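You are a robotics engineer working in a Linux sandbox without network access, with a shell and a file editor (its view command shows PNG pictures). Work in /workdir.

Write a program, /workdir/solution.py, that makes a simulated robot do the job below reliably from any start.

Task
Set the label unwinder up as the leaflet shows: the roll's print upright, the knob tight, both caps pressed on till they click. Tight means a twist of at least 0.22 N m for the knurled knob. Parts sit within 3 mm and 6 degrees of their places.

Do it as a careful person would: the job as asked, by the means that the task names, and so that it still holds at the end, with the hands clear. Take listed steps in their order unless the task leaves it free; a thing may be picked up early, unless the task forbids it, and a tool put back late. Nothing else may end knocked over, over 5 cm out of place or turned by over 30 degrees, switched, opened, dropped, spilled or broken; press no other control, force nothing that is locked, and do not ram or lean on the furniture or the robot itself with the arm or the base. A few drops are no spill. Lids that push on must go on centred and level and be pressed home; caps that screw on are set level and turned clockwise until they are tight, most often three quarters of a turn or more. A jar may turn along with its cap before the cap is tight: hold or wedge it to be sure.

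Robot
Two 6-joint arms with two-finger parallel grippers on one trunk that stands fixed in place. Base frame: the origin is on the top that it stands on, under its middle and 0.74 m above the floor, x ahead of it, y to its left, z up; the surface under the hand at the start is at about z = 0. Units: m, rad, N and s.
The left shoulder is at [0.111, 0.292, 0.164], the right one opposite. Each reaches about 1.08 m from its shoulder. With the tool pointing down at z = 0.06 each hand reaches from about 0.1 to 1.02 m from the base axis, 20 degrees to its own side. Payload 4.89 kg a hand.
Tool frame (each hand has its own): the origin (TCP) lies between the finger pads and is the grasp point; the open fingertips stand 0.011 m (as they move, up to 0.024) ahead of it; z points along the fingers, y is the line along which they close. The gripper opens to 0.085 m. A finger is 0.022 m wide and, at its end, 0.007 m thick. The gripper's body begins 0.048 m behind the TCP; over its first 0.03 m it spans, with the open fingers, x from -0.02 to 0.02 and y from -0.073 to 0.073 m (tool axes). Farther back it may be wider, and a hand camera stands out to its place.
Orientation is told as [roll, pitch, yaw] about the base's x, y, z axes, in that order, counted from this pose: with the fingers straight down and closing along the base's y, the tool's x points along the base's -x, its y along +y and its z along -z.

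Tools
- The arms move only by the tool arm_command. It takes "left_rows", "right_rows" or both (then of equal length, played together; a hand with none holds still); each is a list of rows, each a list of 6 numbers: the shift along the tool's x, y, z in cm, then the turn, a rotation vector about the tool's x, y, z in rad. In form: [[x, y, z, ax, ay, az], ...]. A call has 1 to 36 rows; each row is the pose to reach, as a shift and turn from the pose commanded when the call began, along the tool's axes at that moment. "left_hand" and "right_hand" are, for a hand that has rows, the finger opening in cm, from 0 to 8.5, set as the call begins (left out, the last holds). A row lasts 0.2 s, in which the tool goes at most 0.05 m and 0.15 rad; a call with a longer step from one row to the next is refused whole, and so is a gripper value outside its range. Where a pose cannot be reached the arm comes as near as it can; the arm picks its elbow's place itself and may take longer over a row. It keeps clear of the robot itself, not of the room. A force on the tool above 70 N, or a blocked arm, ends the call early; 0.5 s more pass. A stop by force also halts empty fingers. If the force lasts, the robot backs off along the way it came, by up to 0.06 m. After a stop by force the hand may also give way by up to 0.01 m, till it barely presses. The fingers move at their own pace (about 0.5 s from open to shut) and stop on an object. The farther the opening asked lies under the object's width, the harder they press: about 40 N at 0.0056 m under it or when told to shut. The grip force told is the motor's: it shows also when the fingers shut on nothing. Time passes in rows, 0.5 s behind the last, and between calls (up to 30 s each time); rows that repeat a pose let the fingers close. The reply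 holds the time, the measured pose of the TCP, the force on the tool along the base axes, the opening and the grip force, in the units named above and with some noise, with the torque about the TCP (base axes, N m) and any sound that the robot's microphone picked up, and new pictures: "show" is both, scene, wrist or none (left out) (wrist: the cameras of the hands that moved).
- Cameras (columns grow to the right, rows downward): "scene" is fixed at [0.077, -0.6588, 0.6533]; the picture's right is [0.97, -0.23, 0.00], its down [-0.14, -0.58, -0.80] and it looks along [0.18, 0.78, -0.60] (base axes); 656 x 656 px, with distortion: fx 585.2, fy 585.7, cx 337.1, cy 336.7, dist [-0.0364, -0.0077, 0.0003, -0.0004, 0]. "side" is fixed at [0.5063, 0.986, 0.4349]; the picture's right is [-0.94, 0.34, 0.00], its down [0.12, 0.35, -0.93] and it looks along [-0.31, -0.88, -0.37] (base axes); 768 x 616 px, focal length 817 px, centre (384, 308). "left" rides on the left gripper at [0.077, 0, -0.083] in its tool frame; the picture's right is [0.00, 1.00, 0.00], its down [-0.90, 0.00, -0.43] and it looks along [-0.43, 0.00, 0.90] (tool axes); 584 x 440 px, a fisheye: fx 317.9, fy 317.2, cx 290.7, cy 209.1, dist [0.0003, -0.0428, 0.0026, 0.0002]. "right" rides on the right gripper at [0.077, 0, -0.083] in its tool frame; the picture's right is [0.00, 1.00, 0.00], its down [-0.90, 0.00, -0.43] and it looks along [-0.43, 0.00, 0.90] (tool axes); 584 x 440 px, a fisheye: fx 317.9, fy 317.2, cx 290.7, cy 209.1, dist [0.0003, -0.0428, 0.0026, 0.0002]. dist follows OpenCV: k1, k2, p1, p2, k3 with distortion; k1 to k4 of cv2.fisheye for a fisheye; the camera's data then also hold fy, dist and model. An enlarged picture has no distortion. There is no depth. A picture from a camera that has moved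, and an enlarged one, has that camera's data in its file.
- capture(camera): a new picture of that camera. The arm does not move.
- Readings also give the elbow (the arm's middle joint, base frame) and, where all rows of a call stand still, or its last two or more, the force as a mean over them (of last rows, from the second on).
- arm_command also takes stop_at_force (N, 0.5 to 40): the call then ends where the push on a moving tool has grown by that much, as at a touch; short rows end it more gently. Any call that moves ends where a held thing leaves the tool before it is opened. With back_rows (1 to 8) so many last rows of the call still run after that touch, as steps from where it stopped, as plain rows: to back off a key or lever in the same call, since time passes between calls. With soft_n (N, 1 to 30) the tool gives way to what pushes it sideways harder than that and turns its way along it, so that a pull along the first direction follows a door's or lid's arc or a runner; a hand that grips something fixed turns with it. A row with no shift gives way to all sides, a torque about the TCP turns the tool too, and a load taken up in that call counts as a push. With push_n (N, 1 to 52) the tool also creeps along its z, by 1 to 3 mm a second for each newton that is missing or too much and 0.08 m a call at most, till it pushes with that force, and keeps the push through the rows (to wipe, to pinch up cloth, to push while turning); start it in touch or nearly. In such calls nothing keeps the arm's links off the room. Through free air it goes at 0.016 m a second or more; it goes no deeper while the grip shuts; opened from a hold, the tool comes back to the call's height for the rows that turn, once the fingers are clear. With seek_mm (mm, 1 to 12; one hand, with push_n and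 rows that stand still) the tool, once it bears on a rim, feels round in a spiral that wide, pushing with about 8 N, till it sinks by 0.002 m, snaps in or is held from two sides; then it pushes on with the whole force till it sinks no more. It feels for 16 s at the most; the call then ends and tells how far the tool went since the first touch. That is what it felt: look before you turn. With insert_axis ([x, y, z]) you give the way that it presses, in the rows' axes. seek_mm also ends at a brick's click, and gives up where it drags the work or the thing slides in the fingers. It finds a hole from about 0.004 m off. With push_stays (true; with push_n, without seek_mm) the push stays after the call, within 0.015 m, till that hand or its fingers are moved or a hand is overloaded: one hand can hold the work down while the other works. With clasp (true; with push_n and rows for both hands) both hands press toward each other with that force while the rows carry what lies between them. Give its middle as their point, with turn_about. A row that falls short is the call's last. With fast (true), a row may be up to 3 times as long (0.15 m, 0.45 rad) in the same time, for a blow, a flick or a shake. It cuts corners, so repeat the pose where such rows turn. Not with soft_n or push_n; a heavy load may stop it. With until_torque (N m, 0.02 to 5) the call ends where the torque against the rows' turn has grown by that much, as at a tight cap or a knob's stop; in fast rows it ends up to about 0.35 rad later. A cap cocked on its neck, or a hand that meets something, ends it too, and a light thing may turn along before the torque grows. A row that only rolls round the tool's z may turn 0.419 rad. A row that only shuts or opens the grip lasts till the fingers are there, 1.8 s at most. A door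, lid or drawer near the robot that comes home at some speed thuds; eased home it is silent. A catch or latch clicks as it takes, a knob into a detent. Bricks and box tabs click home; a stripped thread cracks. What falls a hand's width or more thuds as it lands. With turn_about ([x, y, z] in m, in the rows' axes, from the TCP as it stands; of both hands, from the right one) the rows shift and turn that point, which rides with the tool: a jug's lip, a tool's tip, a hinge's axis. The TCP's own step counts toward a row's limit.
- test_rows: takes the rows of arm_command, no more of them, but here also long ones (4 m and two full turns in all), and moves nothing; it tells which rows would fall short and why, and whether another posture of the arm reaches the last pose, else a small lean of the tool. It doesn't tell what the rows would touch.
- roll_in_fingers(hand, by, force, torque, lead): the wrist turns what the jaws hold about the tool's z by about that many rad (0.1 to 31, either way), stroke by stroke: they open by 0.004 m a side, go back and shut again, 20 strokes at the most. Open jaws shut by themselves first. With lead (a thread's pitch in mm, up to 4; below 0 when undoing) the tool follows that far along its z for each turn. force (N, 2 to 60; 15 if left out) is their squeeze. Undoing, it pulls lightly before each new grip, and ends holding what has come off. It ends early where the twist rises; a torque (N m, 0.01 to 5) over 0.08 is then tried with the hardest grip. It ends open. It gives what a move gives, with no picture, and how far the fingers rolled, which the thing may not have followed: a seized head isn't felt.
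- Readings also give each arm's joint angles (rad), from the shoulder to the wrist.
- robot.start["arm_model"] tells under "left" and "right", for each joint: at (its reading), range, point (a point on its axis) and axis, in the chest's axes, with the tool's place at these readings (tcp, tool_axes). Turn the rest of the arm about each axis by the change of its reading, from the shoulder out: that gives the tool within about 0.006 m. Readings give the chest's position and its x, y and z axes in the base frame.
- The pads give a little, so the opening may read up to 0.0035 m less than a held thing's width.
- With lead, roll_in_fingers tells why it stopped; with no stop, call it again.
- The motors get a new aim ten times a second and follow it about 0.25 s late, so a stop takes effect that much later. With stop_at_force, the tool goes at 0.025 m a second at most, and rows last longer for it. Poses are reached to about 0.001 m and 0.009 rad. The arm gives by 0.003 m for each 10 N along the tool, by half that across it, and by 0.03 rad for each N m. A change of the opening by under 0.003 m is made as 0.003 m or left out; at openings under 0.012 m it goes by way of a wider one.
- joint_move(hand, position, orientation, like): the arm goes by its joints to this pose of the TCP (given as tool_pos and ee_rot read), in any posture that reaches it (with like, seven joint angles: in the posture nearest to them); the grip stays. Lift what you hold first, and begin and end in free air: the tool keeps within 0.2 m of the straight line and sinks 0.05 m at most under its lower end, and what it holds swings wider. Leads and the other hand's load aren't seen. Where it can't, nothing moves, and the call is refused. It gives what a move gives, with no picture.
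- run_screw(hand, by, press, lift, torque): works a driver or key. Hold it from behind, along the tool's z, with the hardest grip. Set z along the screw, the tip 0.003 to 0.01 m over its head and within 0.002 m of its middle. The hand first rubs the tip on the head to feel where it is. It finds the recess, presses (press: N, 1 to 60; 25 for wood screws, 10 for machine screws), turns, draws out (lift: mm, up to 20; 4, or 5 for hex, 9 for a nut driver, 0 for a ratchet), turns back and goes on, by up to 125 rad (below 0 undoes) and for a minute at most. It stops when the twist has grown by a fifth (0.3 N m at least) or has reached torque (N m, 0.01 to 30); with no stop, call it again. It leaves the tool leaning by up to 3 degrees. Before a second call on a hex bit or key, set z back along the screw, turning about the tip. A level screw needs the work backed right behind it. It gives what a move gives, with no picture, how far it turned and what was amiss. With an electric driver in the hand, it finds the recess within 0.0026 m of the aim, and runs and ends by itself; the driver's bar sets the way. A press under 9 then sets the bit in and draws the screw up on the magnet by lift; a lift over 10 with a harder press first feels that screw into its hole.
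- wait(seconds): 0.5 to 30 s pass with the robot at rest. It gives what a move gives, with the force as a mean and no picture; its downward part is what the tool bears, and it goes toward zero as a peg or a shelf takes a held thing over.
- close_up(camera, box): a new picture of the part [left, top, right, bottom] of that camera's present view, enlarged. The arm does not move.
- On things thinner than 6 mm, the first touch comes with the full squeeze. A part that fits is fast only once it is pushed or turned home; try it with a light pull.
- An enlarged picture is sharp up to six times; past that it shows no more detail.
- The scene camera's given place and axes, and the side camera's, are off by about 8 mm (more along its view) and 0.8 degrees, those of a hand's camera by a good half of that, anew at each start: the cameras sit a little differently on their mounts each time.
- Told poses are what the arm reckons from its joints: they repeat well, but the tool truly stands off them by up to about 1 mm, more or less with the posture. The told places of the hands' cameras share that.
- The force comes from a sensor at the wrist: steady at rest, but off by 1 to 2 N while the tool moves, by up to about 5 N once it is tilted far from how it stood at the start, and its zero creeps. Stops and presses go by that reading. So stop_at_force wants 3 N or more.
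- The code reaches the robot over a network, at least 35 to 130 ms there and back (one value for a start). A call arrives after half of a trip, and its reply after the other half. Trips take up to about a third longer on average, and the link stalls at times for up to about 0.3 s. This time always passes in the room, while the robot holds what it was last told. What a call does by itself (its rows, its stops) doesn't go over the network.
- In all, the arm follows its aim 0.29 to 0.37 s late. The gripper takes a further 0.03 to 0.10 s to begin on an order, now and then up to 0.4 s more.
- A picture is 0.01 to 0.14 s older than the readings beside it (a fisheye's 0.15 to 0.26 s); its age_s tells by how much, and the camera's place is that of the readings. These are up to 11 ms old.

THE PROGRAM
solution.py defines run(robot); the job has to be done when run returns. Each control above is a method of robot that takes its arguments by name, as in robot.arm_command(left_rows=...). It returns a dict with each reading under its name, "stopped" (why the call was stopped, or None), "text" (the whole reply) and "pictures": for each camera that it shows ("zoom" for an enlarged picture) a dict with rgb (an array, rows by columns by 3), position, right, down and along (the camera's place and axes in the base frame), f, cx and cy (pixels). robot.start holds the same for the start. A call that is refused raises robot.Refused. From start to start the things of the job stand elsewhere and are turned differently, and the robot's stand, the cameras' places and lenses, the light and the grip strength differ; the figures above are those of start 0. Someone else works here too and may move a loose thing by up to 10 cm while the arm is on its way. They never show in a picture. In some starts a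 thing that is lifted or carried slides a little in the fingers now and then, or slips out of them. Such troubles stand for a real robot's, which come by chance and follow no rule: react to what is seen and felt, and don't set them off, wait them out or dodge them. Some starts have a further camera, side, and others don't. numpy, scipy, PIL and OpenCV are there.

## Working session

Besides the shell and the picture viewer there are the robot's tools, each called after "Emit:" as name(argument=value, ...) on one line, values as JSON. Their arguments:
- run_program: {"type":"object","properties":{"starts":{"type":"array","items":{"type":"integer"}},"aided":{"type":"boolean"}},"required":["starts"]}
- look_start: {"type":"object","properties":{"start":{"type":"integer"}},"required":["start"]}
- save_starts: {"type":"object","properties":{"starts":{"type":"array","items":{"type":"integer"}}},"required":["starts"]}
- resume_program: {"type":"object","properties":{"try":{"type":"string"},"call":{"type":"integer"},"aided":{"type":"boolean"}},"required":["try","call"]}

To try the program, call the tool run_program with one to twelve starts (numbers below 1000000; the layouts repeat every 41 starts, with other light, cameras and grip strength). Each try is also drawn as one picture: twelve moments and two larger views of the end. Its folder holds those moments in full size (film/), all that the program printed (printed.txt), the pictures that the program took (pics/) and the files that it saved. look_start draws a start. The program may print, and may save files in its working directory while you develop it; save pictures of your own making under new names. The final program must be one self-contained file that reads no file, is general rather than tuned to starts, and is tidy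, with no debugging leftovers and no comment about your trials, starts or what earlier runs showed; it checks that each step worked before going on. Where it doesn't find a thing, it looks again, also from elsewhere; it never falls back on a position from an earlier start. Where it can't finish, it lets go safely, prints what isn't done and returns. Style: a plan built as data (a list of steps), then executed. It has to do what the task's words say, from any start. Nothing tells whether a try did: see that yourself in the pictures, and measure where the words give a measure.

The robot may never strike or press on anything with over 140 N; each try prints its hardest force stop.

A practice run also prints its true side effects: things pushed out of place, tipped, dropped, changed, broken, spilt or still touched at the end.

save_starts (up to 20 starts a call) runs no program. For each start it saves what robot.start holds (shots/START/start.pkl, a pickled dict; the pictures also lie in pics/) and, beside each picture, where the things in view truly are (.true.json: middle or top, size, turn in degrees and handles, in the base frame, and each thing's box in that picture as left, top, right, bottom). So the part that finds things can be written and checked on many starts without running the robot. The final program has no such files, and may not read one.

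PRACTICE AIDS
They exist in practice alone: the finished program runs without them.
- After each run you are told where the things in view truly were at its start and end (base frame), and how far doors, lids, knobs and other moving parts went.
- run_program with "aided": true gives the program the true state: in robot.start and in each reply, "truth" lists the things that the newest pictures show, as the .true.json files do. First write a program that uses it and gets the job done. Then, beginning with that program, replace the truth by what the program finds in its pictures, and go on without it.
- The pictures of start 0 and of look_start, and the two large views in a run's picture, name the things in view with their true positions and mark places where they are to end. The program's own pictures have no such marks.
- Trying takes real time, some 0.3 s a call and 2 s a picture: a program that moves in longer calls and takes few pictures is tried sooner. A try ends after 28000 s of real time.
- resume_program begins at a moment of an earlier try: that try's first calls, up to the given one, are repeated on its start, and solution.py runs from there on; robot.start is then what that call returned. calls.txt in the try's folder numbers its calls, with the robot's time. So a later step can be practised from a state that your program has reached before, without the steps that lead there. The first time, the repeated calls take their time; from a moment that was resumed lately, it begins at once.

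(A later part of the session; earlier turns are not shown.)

```bash
cd /workdir/dev; ls -la . src; wc -l src/*; cat build.sh
```

```text
.:
total 4160
drwxr-xr-x 4 agent agent    4096 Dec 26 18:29 .
drwxr-xr-x 8 agent agent    4096 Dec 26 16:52 ..
-rw-r--r-- 1 agent agent     956 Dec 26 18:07 H.py
-rw-r--r-- 1 agent agent     673 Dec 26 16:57 L.py
-rw-r--r-- 1 agent agent    1393 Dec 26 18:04 R.py
-rw-r--r-- 1 agent agent    1743 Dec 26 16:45 base0.py
-rwxr-xr-x 1 agent agent     330 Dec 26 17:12 build.sh
-rw-r--r-- 1 agent agent    1252 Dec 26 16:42 cam.py
-rw-r--r-- 1 agent agent     822 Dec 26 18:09 ev.py
-rw-r--r-- 1 agent agent     654 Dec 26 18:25 exp_grip.py
-rw-r--r-- 1 agent agent 1299646 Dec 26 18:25 o.png
-rw-r--r-- 1 agent agent    2410 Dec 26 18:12 rec.py
-rw-r--r-- 1 agent agent 1112706 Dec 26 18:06 sheet.png
-rw-r--r-- 1 agent agent     673 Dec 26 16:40 sheet.py
-rw-r--r-- 1 agent agent 1682350 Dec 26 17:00 sheet2.png
-rw-r--r-- 1 agent agent     545 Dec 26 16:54 show.py
-rw-r--r-- 1 agent agent    1378 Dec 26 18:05 slides.py
drwxr-xr-x 2 agent agent    4096 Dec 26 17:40 src
drwxr-xr-x 2 agent agent    4096 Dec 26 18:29 src_v17
-rw-r--r-- 1 agent agent     506 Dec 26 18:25 t.py
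-rw-r--r-- 1 agent agent    1574 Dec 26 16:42 t1.py
-rw-r--r-- 1 agent agent     381 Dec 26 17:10 t10.py
-rw-r--r-- 1 agent agent     847 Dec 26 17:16 t11.py
-rw-r--r-- 1 agent agent     957 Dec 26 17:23 t12.py
-rw-r--r-- 1 agent agent     677 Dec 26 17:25 t13.py
-rw-r--r-- 1 agent agent     817 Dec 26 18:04 t14.py
-rw-r--r-- 1 agent agent     976 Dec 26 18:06 t15.py
-rw-r--r-- 1 agent agent     594 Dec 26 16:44 t2.py
-rw-r--r-- 1 agent agent    1437 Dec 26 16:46 t3.py
-rw-r--r-- 1 agent agent     764 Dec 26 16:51 t4.py
-rw-r--r-- 1 agent agent    2376 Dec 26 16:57 t5.py
-rw-r--r-- 1 agent agent    1427 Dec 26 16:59 t6.py
-rw-r--r-- 1 agent agent    1065 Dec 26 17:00 t7.py
-rw-r--r-- 1 agent agent    1684 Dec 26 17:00 t8.py
-rw-r--r-- 1 agent agent    1623 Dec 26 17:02 t9.py
-rw-r--r-- 1 agent agent    1395 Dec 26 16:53 x1.py
-rw-r--r-- 1 agent agent     891 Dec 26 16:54 x2.py
-rw-r--r-- 1 agent agent     474 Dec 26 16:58 x3.py
-rw-r--r-- 1 agent agent    1000 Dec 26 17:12 x4.py
-rw-r--r-- 1 agent agent    1384 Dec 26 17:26 x5.py
-rw-r--r-- 1 agent agent    1123 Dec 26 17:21 x6.py
-rw-r--r-- 1 agent agent    2869 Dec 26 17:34 x7.py

src:
total 108
drwxr-xr-x 2 agent agent  4096 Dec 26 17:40 .
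drwxr-xr-x 4 agent agent  4096 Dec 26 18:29 ..
-rw-r--r-- 1 agent agent  1221 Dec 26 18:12 00_head.py
-rw-r--r-- 1 agent agent  2784 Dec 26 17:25 10_view.py
-rw-r--r-- 1 agent agent  9088 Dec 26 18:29 12_fit.py
-rw-r--r-- 1 agent agent  8725 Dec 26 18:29 14_things.py
-rw-r--r-- 1 agent agent  7671 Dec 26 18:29 16_find.py
-rw-r--r-- 1 agent agent  5943 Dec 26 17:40 20_kin.py
-rw-r--r-- 1 agent agent 13807 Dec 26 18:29 30_arm.py
-rw-r--r-- 1 agent agent  9238 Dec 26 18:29 40_scene.py
-rw-r--r-- 1 agent agent 14080 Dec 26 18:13 50_hand.py
-rw-r--r-- 1 agent agent  3979 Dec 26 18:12 60_steps.py
-rw-r--r-- 1 agent agent  1998 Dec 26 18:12 90_run.py
   49 src/00_head.py
   55 src/10_view.py
  174 src/12_fit.py
  170 src/14_things.py
  146 src/16_find.py
  120 src/20_kin.py
  287 src/30_arm.py
  175 src/40_scene.py
  285 src/50_hand.py
   90 src/60_steps.py
   50 src/90_run.py
 1601 total
#!/bin/bash
# build.sh [runfile|-] [replayRunPrefix upto]   (dev build, with recorder)
cd /workdir; R=${1:--}; [ "$R" = - ] && R=$(ls dev/src/9*.py)
{ cat dev/src/[0-8]*.py $R; [ -n "$2" ] && echo "REPLAY='$(ls -d /workdir/runs/$2* | head -1)/log.pkl'; UPTO=$3"; cat dev/rec.py; } > solution.py; python3 -m py_compile solution.py
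```

```bash
cd /workdir/dev/src; cat 0*.py 10*.py 12*.py
```

```text
"""Sets the label unwinder up as its leaflet shows.

The hand cameras find the base plate, the leaflet and the loose parts.  Each
hand's camera is calibrated on the base plate.  PLAN then lists the leaflet's
steps; each is done by the arm that has the most room, and is checked by touch,
sound and sight before the next begins.
"""
import contextlib
import itertools
from dataclasses import dataclass, field

import cv2
import numpy as np
from scipy.ndimage import gaussian_filter1d, maximum_filter
from scipy.spatial.transform import Rotation

UP = np.array([0.0, 0.0, 1.0])


class Trouble(Exception):
    """A step did not work out; the message says what was seen or felt."""


class NoWay(Trouble):
    """An arm cannot get to a pose, and has not moved."""


def wrap(angle):
    return (angle + np.pi) % (2 * np.pi) - np.pi


def norm(v):
    return np.linalg.norm(v, axis=-1)


def unit(v):
    return v / (norm(v)[..., None] + 1e-12)


def heading(angle):
    """Level unit vectors at these angles from the base's x."""
    angle = np.asarray(angle, float)
    return np.stack([np.cos(angle), np.sin(angle), np.zeros_like(angle)], -1)


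def turn_z(angle):
    return Rotation.from_rotvec(angle * UP).as_matrix()


# ---------------------------------------------------------------- pictures

class View:
    """A picture and its camera; mount is the camera's shift and turn from where it is told to be."""

    def __init__(self, picture, mount=np.zeros(6)):
        self.picture = picture
        self.rgb = np.asarray(picture["rgb"], np.float32) if "rgb" in picture else None
        self.blind = None if self.rgb is None else np.zeros(self.rgb.shape[:2], np.uint8)
        self.remount(mount)

    def remount(self, mount):
        told = np.array([self.picture[key] for key in ("right", "down", "along")], float).T
        self.position = np.asarray(self.picture["position"], float) + told @ mount[:3]
        self.axes = told @ Rotation.from_rotvec(mount[3:]).as_matrix()
        return self

    def project(self, points):
        lens = self.picture
        x, y, z = np.moveaxis((np.asarray(points) - self.position) @ self.axes, -1, 0)
        if lens.get("model") == "fisheye":
            off_axis = np.hypot(x, y) + 1e-12
            angle = np.minimum(np.arctan2(off_axis, z), 1.3)
            scale = angle * np.polyval([*lens["dist"][::-1], 1], angle ** 2) / off_axis
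        else:
            scale = 1 / np.maximum(z, 1e-4)
        return np.stack([lens["f"] * x * scale + lens["cx"], lens.get("fy", lens["f"]) * y * scale + lens["cy"]], -1)

    def rays(self, pixels):
        lens = self.picture
        flat = (np.asarray(pixels, float) - [lens["cx"], lens["cy"]]) / [lens["f"], lens.get("fy", lens["f"])]
        if lens.get("model") == "fisheye":
            angles = np.linspace(0, 1.3, 200)
            angle = np.interp(norm(flat), angles * np.polyval([*lens["dist"][::-1], 1], angles ** 2), angles)
            flat = unit(flat) * np.tan(angle)[..., None]
        return unit(np.concatenate([flat, np.ones_like(flat[..., :1])], -1)) @ self.axes.T

    def blot(self, corners):
        """Leaves out the part of the picture that a solid with these corners covers."""
        outline = cv2.convexHull(np.clip(self.project(corners), -9999, 9999).round().astype(np.int32))
        cv2.fillConvexPoly(self.blind, outline, 1)

    def shows(self, pixels):
        inside = ((pixels >= 4) & (pixels <= np.array(self.rgb.shape[1::-1]) - 5)).all(-1)
        return inside & (self.sample(pixels, self.blind) == 0)

    def sample(self, pixels, image=None):
        """The picture's colours at an array of pixels with one or two axes."""
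        grid = np.clip(pixels, -9, 9999).astype(np.float32)
        grid = grid[None] if grid.ndim == 2 else grid
        image = self.rgb if image is None else image
        colours = cv2.remap(image, grid[..., 0], grid[..., 1], cv2.INTER_LINEAR, borderMode=cv2.BORDER_REPLICATE)
        return colours[0] if np.ndim(pixels) == 2 else colours


# ---------------------------------------------------------------- fitting shapes to edges
# A placing is [x, y, z, slant, tilt, yaw] of a thing's foot: it is turned by the yaw, then slanted
# about its own x and then tilted about its own y.

FAINTEST_EDGE = 0.12        # weaker steps in colour are taken for grain


def placing(x, y, z=0.0, yaw=0.0):
    return np.array([x, y, z, 0.0, 0.0, yaw])


def placing_axes(place):
    return Rotation.from_euler("ZXY", place[[5, 3, 4]]).as_matrix()


def placed(place, points):
    return np.asarray(points) @ placing_axes(place).T + place[:3]


def nudged(place, shifts):
    """The placing shifted along its own axes, by each of the shifts."""
    return [np.r_[placed(place, shift), place[3:]] for shift in shifts]


def ring(radius, z, count=36, centre=(0.0, 0.0)):
    """Points on a level circle and the circle's direction at each."""
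    angles = (np.arange(count) + 0.5) * 2 * np.pi / count
    return np.hstack([radius * heading(angles) + [*centre, z], heading(angles + np.pi / 2)])


def line(start, end, count):
    """Points on a straight edge, short of its ends, and its direction at each."""
    start, end = np.array(start, float), np.array(end, float)
    points = start + ((np.arange(count) + 0.5) / count)[:, None] * (end - start)
    return np.hstack([points, np.tile(unit(end - start), (count, 1))])


@dataclass
class Shape:
    """The edges of a thing: level circles, round rods with two flanks, boxes, upright sheets and lines."""
    rings: list = field(default_factory=list)       # x, y, radius, z, number of points
    rods: list = field(default_factory=list)        # x, y, radius, foot, top
    boxes: list = field(default_factory=list)       # x, half length, half width, foot, top
    sheets: list = field(default_factory=list)      # half thickness, corners [x, z] anticlockwise, yaw
    lines: list = field(default_factory=list)       # start, end, number of points

    def edges(self, eye):
        """Points on the edges seen from the eye (in the thing's frame) with their directions."""
        edges = [ring(radius, z, count, (x, y)) for x, y, radius, z, count in self.rings]
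        edges += [line(*entry) for entry in self.lines]
        for x, y, radius, foot, top in self.rods:
            bearing = np.arctan2(eye[1] - y, eye[0] - x)
            spread = np.arccos(min(radius / (np.hypot(eye[0] - x, eye[1] - y) + 1e-9), 1))
            if top - foot > 0.008 and spread > 0.9:
                for flank in radius * heading([bearing - spread, bearing + spread]):
                    edges.append(line(flank + [x, y, foot], flank + [x, y, top], int((top - foot) / 0.006) + 2))
        for x, length, width, foot, top in self.boxes:
            corners = np.array([[x - length, -width, 0], [x + length, -width, 0],
                                [x + length, width, 0], [x - length, width, 0]])
            for start, end in zip(corners, np.roll(corners, -1, 0)):
                faces_eye = np.cross(end - start, UP) @ (eye - start) > 0
                z = foot if faces_eye and foot == 0 else top
                edges.append(line(start + z * UP, end + z * UP, int(np.sqrt(norm(end - start)) * 70)))
        for half, corners, yaw in self.sheets:
            starts = np.insert(corners, 1, 0, axis=1) @ turn_z(yaw).T
            ends, across = np.roll(starts, -1, 0), half * heading(yaw + np.pi / 2)
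            faces_eye = (np.cross(across, ends - starts) * (eye - starts)).sum(1) > 0
            edge_on = abs(unit(eye) @ across) < 0.3 * half
            for start, end, side, side_before in zip(starts, ends, faces_eye, np.roll(faces_eye, 1)):
                if edge_on and (side or side_before):
                    edges.append(line(start - 0.6 * across, start + 0.6 * across, 10))
                if norm(end - start) > 0.01:
                    edges += [line(start + way * across, end + way * across, 12)
                              for way in (-1, 1) if side or way * eye @ across > half ** 2]
        edges = np.vstack(edges)
        return edges[self.in_sight(edges[:, :3], eye)]

    def in_sight(self, points, eye):
        """Which points no rod hides from the eye."""
        seen, run = np.ones(len(points), bool), eye - points
        for x, y, radius, foot, top in self.rods:
            start = points[:, :2] - [x, y]
            enters, leaves = np.sort(([[foot], [top]] - points[:, 2]) / (run[:, 2] + 1e-12), axis=0)
            nearest = -(start * run[:, :2]).sum(1) / ((run[:, :2] ** 2).sum(1) + 1e-12)
            share = np.clip(nearest, np.maximum(enters, 0), leaves)
            seen &= (leaves < 1e-4) | (norm(start + share[:, None] * run[:, :2]) > radius - 0.0001)
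        return seen

    def outline(self, view, place):
        edges = self.edges((view.position - place[:3]) @ placing_axes(place))
        return edges[view.shows(view.project(placed(place, edges[:, :3])))]


def edge_pixels(view, place, edges):
    """Where the edges lie in the picture, and their directions there."""
    pixels = view.project(placed(place, edges[:, :3]))
    return pixels, unit(view.project(placed(place, edges[:, :3] + 1e-4 * edges[:, 3:])) - pixels)


def nearest_edges(view, place, edges, reach):
    """The strongest step in colour across each edge within reach (m): found, its pixel, its normal."""
    pixels, along = edge_pixels(view, place, edges)
    across = along[:, ::-1] * [-1, 1]
    reach = max(reach * view.picture["f"] / norm(place[:3] - view.position), 1.5)
    offsets = np.arange(-int(2 * reach) - 6, int(2 * reach) + 7) / 2
    grid = pixels[:, None] + offsets[:, None] * across[:, None]
    profile = sum(view.sample(grid + shift * along[:, None]) for shift in (-2, -1, 0, 1, 2)) / 5
    slope = norm(gaussian_filter1d(np.sqrt(profile + 8), 1.8, axis=1, order=1))
    peaks = ((slope[:, 1:-1] >= np.maximum(slope[:, :-2], FAINTEST_EDGE)) & (slope[:, 1:-1] > slope[:, 2:])
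             & (np.abs(offsets[1:-1]) <= reach))
    merit = peaks * np.sqrt(slope[:, 1:-1]) * np.exp(-0.7 * (offsets[1:-1] / reach) ** 2)
    best, row = merit.argmax(1) + 1, np.arange(len(edges))
    before, at, after = slope[row, best - 1], slope[row, best], slope[row, best + 1]
    offset = offsets[best] + 0.25 * (after - before) / np.maximum(2 * at - before - after, 1e-9)
    return merit.max(1) > 0, pixels + offset[:, None] * across, across


def fit(shape, views, place, freedom, reaches, mount=None, mount_freedom=np.zeros(6)):
    """Fits a placing, and the camera's mount if it is left free, to the edges in the views.

    The freedoms tell how far each number may be off.  Gives the placing, the
    mount and the share of the shape's edges that were met.
    """
    guess = np.r_[place, np.zeros(6) if mount is None else mount]
    basis = np.diag(np.r_[freedom, mount_freedom])
    basis = basis[basis.any(1)]

    def misfits(values):
        if mount is not None:
            for view in views:
                view.remount(values[6:])
        return np.concatenate([((view.project(placed(values[:6], points)) - pixels) * across).sum(1)
                               for view, points, pixels, across in matches])

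    change = np.zeros(len(basis))
    for reach in reaches:
        values, matches, total = guess + change @ basis, [], 0
        for view in views:
            edges = shape.outline(view, values[:6])
            if len(edges) < 8:
                continue
            found, pixels, across = nearest_edges(view, values[:6], edges, reach)
            pixel_size = norm(values[:3] - view.position) / view.picture["f"]
            matches.append((view, edges[found, :3], pixels[found], across[found] * pixel_size))
            total += len(edges)
        if not matches:
            return guess[:6], guess[6:], 0.0
        gaps = misfits(values)
        slopes = np.array([misfits(values + 1e-3 * row) - gaps for row in basis]).T / 1e-3
        step = np.zeros(len(basis))
        for _ in range(8):
            weights = 1 / ((0.3 * reach) ** 2 + (gaps + slopes @ step) ** 2)
            step = -np.linalg.solve(slopes.T * weights @ slopes + np.eye(len(basis)),
                                    slopes.T * weights @ gaps + change)
        change += step
        gaps = misfits(guess + change @ basis)
    values = guess + change @ basis
    return values[:6], values[6:], np.sum(np.abs(gaps) < 0.6 * reaches[-1]) / total


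def best_fit(shape, view, starts, freedom, reach=0.003):
    """The best of the fits begun at several placings: its placing and the share of edges met."""
    reaches = [reach, 0.002, 0.001, 0.0005, 0.0003]
    place, _, met = max((fit(shape, [view], start, freedom, reaches) for start in starts), key=lambda entry: entry[2])
    return place, met


def apparent_shift(shape, view, before, after):
    """How far the shape's edges move across the view (m) between two placings."""
    points = shape.outline(view, before)[:, :3]
    pixels = norm(view.project(placed(after, points)) - view.project(placed(before, points)))
    return np.sqrt(np.mean(pixels ** 2)) * norm(before[:3] - view.position) / view.picture["f"]
```

```bash
cd /workdir/dev/src; cat 14*.py 16*.py
```

```text
# ---------------------------------------------------------------- the things

# The base plate's frame: x runs from the spindle's end to the slot's end.
SPINDLE, WHITE_PIN, BLUE_PIN, SLOT = (-0.065, 0.0), (0.06, -0.035), (0.03, 0.04), (0.112, 0.0)
PLATE_SPAN = np.array([0.135, 0.07])
PLATE_TOP, COLLAR_TOP, SLOT_TOP, PIN_TOP, SPINDLE_TOP = 0.01, 0.016, 0.026, 0.074, 0.094
PLATE = Shape(
    rings=[(*SPINDLE, 0.0138, COLLAR_TOP, 40), (*SPINDLE, 0.003, SPINDLE_TOP, 16),
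           *[(*pin, 0.0078, COLLAR_TOP, 24) for pin in (WHITE_PIN, BLUE_PIN)],
           *[(*pin, 0.0019, PIN_TOP, 10) for pin in (WHITE_PIN, BLUE_PIN)]],
    rods=[(*SPINDLE, 0.006, COLLAR_TOP, 0.082), *[(*pin, 0.004, COLLAR_TOP, 0.065) for pin in (WHITE_PIN, BLUE_PIN)]],
    boxes=[(0, 0.1348, 0.0698, 0, PLATE_TOP - 0.0005), (SLOT[0], 0.0092, 0.0371, PLATE_TOP, SLOT_TOP)])

LEAFLET_WIDTH, LEAFLET_HEIGHT, LEAFLET_LEAN = 0.42, 0.265, 0.49


def on_leaflet(left, up):
    return np.array([up * np.sin(LEAFLET_LEAN), left, up * np.cos(LEAFLET_LEAN)])


# The leaflet is known by its sheet's edges and its dark plan view with the red knob in it.
LEAFLET_KNOB = on_leaflet(-0.068, 0.048)
LEAFLET = Shape(lines=[(on_leaflet(*start), on_leaflet(*end), count) for start, end, count in [
    ((-0.167, 0.0125), (-0.0335, 0.0125), 20), ((-0.167, 0.0813), (-0.0335, 0.0813), 20),
    ((-0.167, 0.0125), (-0.167, 0.0813), 14), ((-0.0335, 0.0125), (-0.0335, 0.0813), 14),
    ((-0.21, 0), (0.21, 0), 20), ((-0.21, 0), (-0.21, 0.12), 6), ((0.21, 0), (0.21, 0.12), 6)]])


@dataclass
class Pattern:
    """How a thing looks from above: its rims and coloured patches, all at one height."""
    level: float
    rims: np.ndarray
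    patches: list           # colours and the points where they lie
    turns: float = 0.0      # the range of yaws in which it looks different


@dataclass(eq=False)
class Kind:
    """A kind of part: how it looks, how big it is and where the fingers take it. They close along its y."""
    shape: Shape
    span: tuple             # half its size along x and y
    height: float
    width: float            # between the fingers
    tips: float             # the fingertips' height over its foot
    standing: Pattern
    lying: Pattern = None
    rests: tuple = (0.0,)   # the tilts at which it stays put on the table
    reversible: bool = False
    foot: float = 0.0       # how high over the table it stands while loose
    fallen: "Kind" = None   # the same part as it is taken when it has fallen over

    @property
    def radius(self):
        return max(self.span)

    @property
    def round(self):
        return self.span[0] == self.span[1]

    @property
    def balls(self):
        """Balls [x, y, z, radius] that fill it out."""
        spread = heading(np.arange(8) * np.pi / 4)[:, :2] * np.maximum(np.array(self.span) - 0.008, 0)
        return [(x, y, z, 0.008) for x, y in spread for z in (0.008, self.height - 0.008)]

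    @property
    def body(self):
        """Upright cylinders [x, y, radius, top] that enclose it."""
        if self.round:
            return [(0, 0, self.width / 2, self.height), (0, 0, self.radius, 0.003)]
        return [(*share * np.array(self.span), 0.005, self.height) for share in np.linspace(-0.9, 0.9, 8)]

    def middle(self, place):
        return placed(place, self.height / 2 * UP)

    def lowest(self, place):
        rises = placing_axes(place)[2] * [*self.span, self.height / 2]
        return self.middle(place)[2] - norm(rises[:2]) - abs(rises[2])

    def resting(self, point, tilt, yaw):
        """Its placing with that tilt and yaw, lowest at the point's height and with its middle over it."""
        place = np.array([0, 0, 0, 0, tilt, yaw])
        return np.r_[point - [*self.middle(place)[:2], self.lowest(place)], place[3:]]

    def turned(self, place, turn):
        """The placing turned about the part's middle, by a rotation in its own axes."""
        axes = placing_axes(place) @ turn
        yaw, slant, tilt = Rotation.from_matrix(axes).as_euler("ZXY")
        return np.r_[self.middle(place) - self.height / 2 * axes[:, 2], slant, tilt, yaw]

    def retold(self, place):
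        """The placings that look the same as this one and in which level jaws can take the part."""
        rises = placing_axes(place)[2]
        if self.round:
            turns = [turn_z(np.arctan2(rises[1], rises[0]) + yaw) for yaw in YAWS]
        else:
            normal = np.eye(3)[np.argmin(self.span)]
            turns = [Rotation.from_rotvec(quarter * np.pi / 2 * normal).as_matrix() @ turn_z(yaw)
                     for quarter in range(4) for yaw in (0, np.pi)]
        if self.reversible:
            turns += [turn @ UPSIDE_DOWN for turn in turns]
        places = [self.turned(place, turn) for turn in turns if abs(rises @ turn[:, 1]) < 0.2]
        least = min((abs(place[4]) for place in places), default=0)
        return [place for place in places if abs(place[4]) < least + 0.5]


def rings_at(*radii):
    return np.vstack([ring(radius, 0, 32) for radius in radii])


def rectangle(length, width, middle=0.0):
    corners = np.array([[-1, -1, 0], [1, -1, 0], [1, 1, 0], [-1, 1, 0]]) * [length / 2, width / 2, 0] + [middle, 0, 0]
    return np.vstack([line(start, end, int(norm(end - start) / 0.002) + 1)
                      for start, end in zip(corners, np.roll(corners, -1, 0))])


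def on_its_side(length, width, colour):
    return Pattern(width / 2, rectangle(length, width), [(colour, rectangle(0.6 * length, 0.6 * width))], np.pi)


def turned_part(rings, rods):
    return Shape([(0, 0, radius, z, 40) for radius, z in rings], [(0, 0, *entry) for entry in rods])


def both_ends(rings, height):
    return rings + [(radius, height - z) for radius, z in rings]


def roller(colour):
    shape = turned_part(both_ends([(0.013, 0.0007), (0.0058, 0), (0.00455, 0.0012)], 0.05), [(0.013, 0.002, 0.048)])
    top = Pattern(0.049, rings_at(0.013, 0.0048), [(colour, rings_at(0.009)), ("hole", rings_at(0.0015))])
    return Kind(shape, (0.013, 0.013), 0.05, 0.026, 0.02, top, on_its_side(0.05, 0.026, colour), ANY_WAY[:2], True)


YAWS = np.arange(24) * np.pi / 12
UPSIDE_DOWN = np.diag([-1, 1, -1])
ANY_WAY = (0.0, np.pi / 2, np.pi)

HUB = Kind(turned_part([(0.05, 0.0027), (0.0105, 0.05), (0.0066, 0.0496)], [(0.0125, 0.003, 0.048)]),
           (0.05, 0.05), 0.05, 0.025, 0.022, Pattern(0.003, rings_at(0.05), [("orange", rings_at(0.03, 0.043))]))
COVER = Kind(turned_part([(0.05, 0.0027), (0.0157, 0.0175), (0.0066, 0.0175)], [(0.016, 0.003, 0.017)]),
             (0.05, 0.05), 0.018, 0.032, 0.0055, Pattern(0.003, rings_at(0.05), [("black", rings_at(0.03, 0.043))]))
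ROLL = Kind(turned_part(both_ends([(0.029, 0), (0.015, 0), (0.013, 0.0004)], 0.046), [(0.029, 0.001, 0.045)]),
            (0.029, 0.029), 0.046, 0.058, 0.02,
            Pattern(0.046, rings_at(0.029, 0.0145), [("white", rings_at(0.019, 0.025)), ("hole", rings_at(0.005, 0.01))]),
            Pattern(0.029, rectangle(0.046, 0.058), [("leaf", rectangle(0.004, 0.04, -0.018))], 2 * np.pi), ANY_WAY)
KNOB = Kind(turned_part([(0.0164, 0.017), (0.0164, 0.0053), (0.0095, 0),
                         *both_ends([(0.0052, 0), (0.0042, 0.001)], 0.017)],
                        [(0.016, 0.0058, 0.015), (0.0095, 0.0015, 0.0058)]),
            (0.0165, 0.0165), 0.017, 0.033, 0.003, Pattern(0.017, rings_at(0.0165), [("red", rings_at(0.009, 0.013))]),
            on_its_side(0.012, 0.033, "red"), ANY_WAY)
CAP = Kind(turned_part([(0.008, 0.016), (0.01, 0.014), (0.01, 0.0002), (0.005, 0)], [(0.01, 0.001, 0.0135)]),
           (0.01, 0.01), 0.016, 0.02, 0.003, Pattern(0.014, rings_at(0.01), [("green", rings_at(0.003, 0.007))]),
           on_its_side(0.016, 0.02, "green"), ANY_WAY)
WHITE_ROLLER, BLUE_ROLLER = roller("white"), roller("blue")

# The peel plate is taken by its faces from its stand, and by its edges when it lies flat.
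PEEL_CORNERS = [(-0.028, 0), (0.028, 0), (0.03, 0.002), (0.03, 0.058), (0.028, 0.06), (-0.028, 0.06),
                (-0.03, 0.058), (-0.03, 0.002)]
PEEL_LOOKS = (Pattern(0.06, np.vstack([line([-0.03, y, 0], [0.03, y, 0], 24) for y in (-0.0017, 0.0017)]),
                      [("orange", line([-0.028, 0, 0], [0.028, 0, 0], 24))], np.pi),
              Pattern(0.003, rectangle(0.06, 0.06), [("orange", rectangle(0.035, 0.035))], np.pi / 2))
FLAT_PEEL_PLATE = Kind(Shape(sheets=[(0.0015, PEEL_CORNERS, np.pi / 2)]), (0.0015, 0.03), 0.06, 0.06, 0.03,
                       *PEEL_LOOKS, rests=(np.pi / 2,))
PEEL_PLATE = Kind(Shape(sheets=[(0.0015, PEEL_CORNERS, 0)]), (0.03, 0.0015), 0.06, 0.003, 0.032,
                  *PEEL_LOOKS, rests=(), foot=0.006, fallen=FLAT_PEEL_PLATE)
STAND = [(x, 0, 0.025, 0.01) for x in (-0.018, 0, 0.018)]


# ---------------------------------------------------------------- finding things

HUES = {"orange": (41, 14, 0.35), "red": (0, 16, 0.3), "green": (143, 22, 0.28), "blue": (221, 14, 0.38),
        "leaf": (100, 30, 0.3)}


def table_tone(view):
    """The middling colour of the picture's upper half, which is mostly bare table."""
    return np.median(view.rgb[:len(view.rgb) // 2].reshape(-1, 3), axis=0)


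def coloured(rgb, tone, name):
    """Which pixels have that colour, given the table's tone in the picture."""
    hue, saturation, value = np.moveaxis(cv2.cvtColor((rgb / tone).astype(np.float32), cv2.COLOR_RGB2HSV), -1, 0)
    if name in HUES:
        middle, spread, least = HUES[name]
        return (np.abs((hue - middle + 180) % 360 - 180) < spread) & (saturation > least) & (value > 0.2)
    if name == "white":
        return (saturation < 0.22) & (value > 0.7)
    if name == "black":
        return (saturation < 0.33) & (value < 0.9)
    brightest = cv2.dilate(value, np.ones((13, 13), np.uint8))
    return (value < 0.8 * brightest) | (value < 0.5)


class Flat:
    """A picture laid onto the level plane at height z, round the place under its camera."""

    def __init__(self, view, z, step):
        reach = 1.15 * (view.position[2] - z)
        low = np.maximum(view.position[:2] - reach, [-0.09, -2])
        high = np.minimum(view.position[:2] + reach, [0.72, 2])
        self.grid = np.stack([*np.meshgrid(*[np.arange(a, b, step) for a, b in zip(low, high)], indexing="ij")], -1)
        pixels = view.project(np.dstack([self.grid, np.full(self.grid.shape[:2], z)]))
        self.step, self.tone = step, table_tone(view)
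        self.seen = view.shows(pixels) & (norm(self.grid - view.position[:2]) < reach)
        self.rgb = view.sample(pixels)
        roots = cv2.GaussianBlur(np.sqrt(self.rgb + 8), (0, 0), 0.6)
        along_x, along_y = np.gradient(roots, axis=(0, 1))
        strength = ((along_x ** 2 + along_y ** 2).sum(-1) + 0.03) / np.maximum(self.seen, 1e-9)
        self.edges = [((along_x ** 2 - along_y ** 2).sum(-1) / strength).astype(np.float32),
                      (2 * (along_x * along_y).sum(-1) / strength).astype(np.float32)]

    def gather(self, image, points, weights=1.0):
        """The weighted mean of the image over a pattern of points, wherever the pattern is put."""
        half = int(np.abs(points[:, :2]).max() / self.step) + 1
        kernel = np.zeros((2 * half + 1, 2 * half + 1), np.float32)
        np.add.at(kernel, tuple((np.round(points[:, :2] / self.step).astype(int) + half).T), weights / len(points))
        return cv2.filter2D(image, -1, kernel, borderType=cv2.BORDER_CONSTANT)

    def matches(self, rims, patches, yaws, least):
        """Places (score, x, y, yaw) where both the rims and the coloured patches show."""
        masks = [(coloured(self.rgb, self.tone, name) & self.seen).astype(np.float32) for name, _ in patches]
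        scores = []
        for yaw in yaws:
            turn = turn_z(yaw).T
            doubled = 2 * (np.arctan2(rims[:, 4], rims[:, 3]) + yaw)
            score = -sum(self.gather(image, rims[:, :3] @ turn, part(doubled))
                         for image, part in zip(self.edges, (np.cos, np.sin)))
            for mask, (_, points) in zip(masks, patches):
                score *= self.gather(mask, points[:, :3] @ turn) ** 2
            scores.append(score)
        best, which = np.max(scores, 0), np.argmax(scores, 0)
        peaks = np.argwhere((best > least) & (best == maximum_filter(best, int(0.03 / self.step))))
        return sorted(((best[i, j], *self.grid[i, j], yaws[which[i, j]]) for i, j in peaks), reverse=True)[:8]


def find_plate(views):
    """The base plate's rough placing, or None."""
    rims = rectangle(*2 * PLATE_SPAN)
    best = (0.35, None)
    for view in views:
        flat = Flat(view, PLATE_TOP, 0.004)
        for _, x, y, yaw in flat.matches(rims, [("black", 0.85 * rims)], np.arange(0, np.pi, 0.05), 0.3)[:2]:
            for half_turn in (0, np.pi):
                place, _, met = fit(PLATE, [view], placing(x, y, 0, wrap(yaw + half_turn)),
                                    [0.01, 0.01, 0.005, 0, 0, 0.05], [0.006, 0.004, 0.003, 0.002])
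                best = max(best, (met, place * [1, 1, 0, 0, 0, 1]), key=lambda entry: entry[0])
    return best[1]


def find_leaflet(views):
    """The placing of the middle of the leaflet's foot edge, or None."""
    best = (0.6, None)
    for view in views:
        red = coloured(view.rgb, table_tone(view), "red").astype(np.uint8)
        _, _, sizes, middles = cv2.connectedComponentsWithStats(red)
        for pixel in middles[(sizes[:, 4] > 30) & (sizes[:, 4] < 2000)]:
            ray = view.rays(pixel)
            knob = view.position + ray * (LEAFLET_KNOB[2] - view.position[2]) / min(ray[2], -0.01)
            if not 0.35 < knob[0] < 0.75 or ray[2] > -0.6:
                continue
            for yaw in np.arange(-0.4, 0.41, 0.1):
                start = placing(*(knob - turn_z(yaw) @ LEAFLET_KNOB)[:2], 0, yaw)
                place, _, met = fit(LEAFLET, [view], start, [0.01, 0.01, 0.006, 0, 0, 0.1], [0.008, 0.005, 0.003])
                best = max(best, (met, place * [1, 1, 0, 0, 0, 1]), key=lambda entry: entry[0])
    return best[1]


def sightings(view, pattern, foot=0.0):
    """Places (score, x, y, yaw) where the picture seems to show the pattern."""
    step = 0.0015 if view.position[2] > 0.3 else 0.001
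    yaws = np.arange(0, pattern.turns + 0.01, 0.08)
    return Flat(view, foot + pattern.level, step).matches(pattern.rims, pattern.patches, yaws, 0.15)


def likeliest(entries, least):
    """Of sightings in several pictures, those that stand for different places, the likeliest first."""
    groups = []
    for entry in sorted(entries, reverse=True):
        group = next((group for group in groups if norm(np.subtract(group[0], entry)[1:3]) < 0.018), None)
        if group:
            group.append(entry)
        elif entry[0] > least:
            groups.append([entry])
    return [group[0] for group in sorted(groups, key=lambda group: -sum(entry[0] for entry in group[:3]))]


def print_reversed(views, place):
    """Whether the roll's green band shows at its upper end in that placing; it belongs at its foot."""
    lead = 0.0
    for view, (z, sign) in itertools.product(views, ((0.005, -1), (ROLL.height - 0.005, 1))):
        points = ring(ROLL.radius, z)[:, :3]
        eye = (view.position - place[:3]) @ placing_axes(place)
        pixels = view.project(placed(place, points))
        red, green, blue = view.sample(pixels).T
        lead += sign * np.sum((green > 1.2 * np.maximum(red, blue)) & view.shows(pixels) & ROLL.shape.in_sight(points, eye))
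    return lead > 0


def fit_fallen(kind, views, point):
    """Fits a part that may lie any way near that point of its support: its placing and the share of edges met."""
    tilts = kind.rests if kind.rests else (0.0,)
    starts = [kind.resting(point + kind.foot * UP, tilt + lean, yaw)
              for tilt in tilts for lean in (0, 0.35 if tilt == 0 else -0.35) for yaw in YAWS
              if not (kind.round and tilt + lean in (0, np.pi) and yaw)]
    freedom = [0.01, 0.01, 0.006, 0.2, 0.2, 0.2]
    fits = sorted((fit(kind.shape, views, start, freedom, [0.007, 0.005, 0.003, 0.002]) for start in starts),
                  key=lambda entry: -entry[2])
    fits = [fit(kind.shape, views, place, freedom, [0.003, 0.002, 0.001, 0.0007, 0.0005]) for place, _, _ in fits[:12]]
    place, _, met = max(fits, key=lambda entry: entry[2])
    if kind is ROLL and print_reversed(views, place):
        place = kind.turned(place, UPSIDE_DOWN)
    return place, met
```

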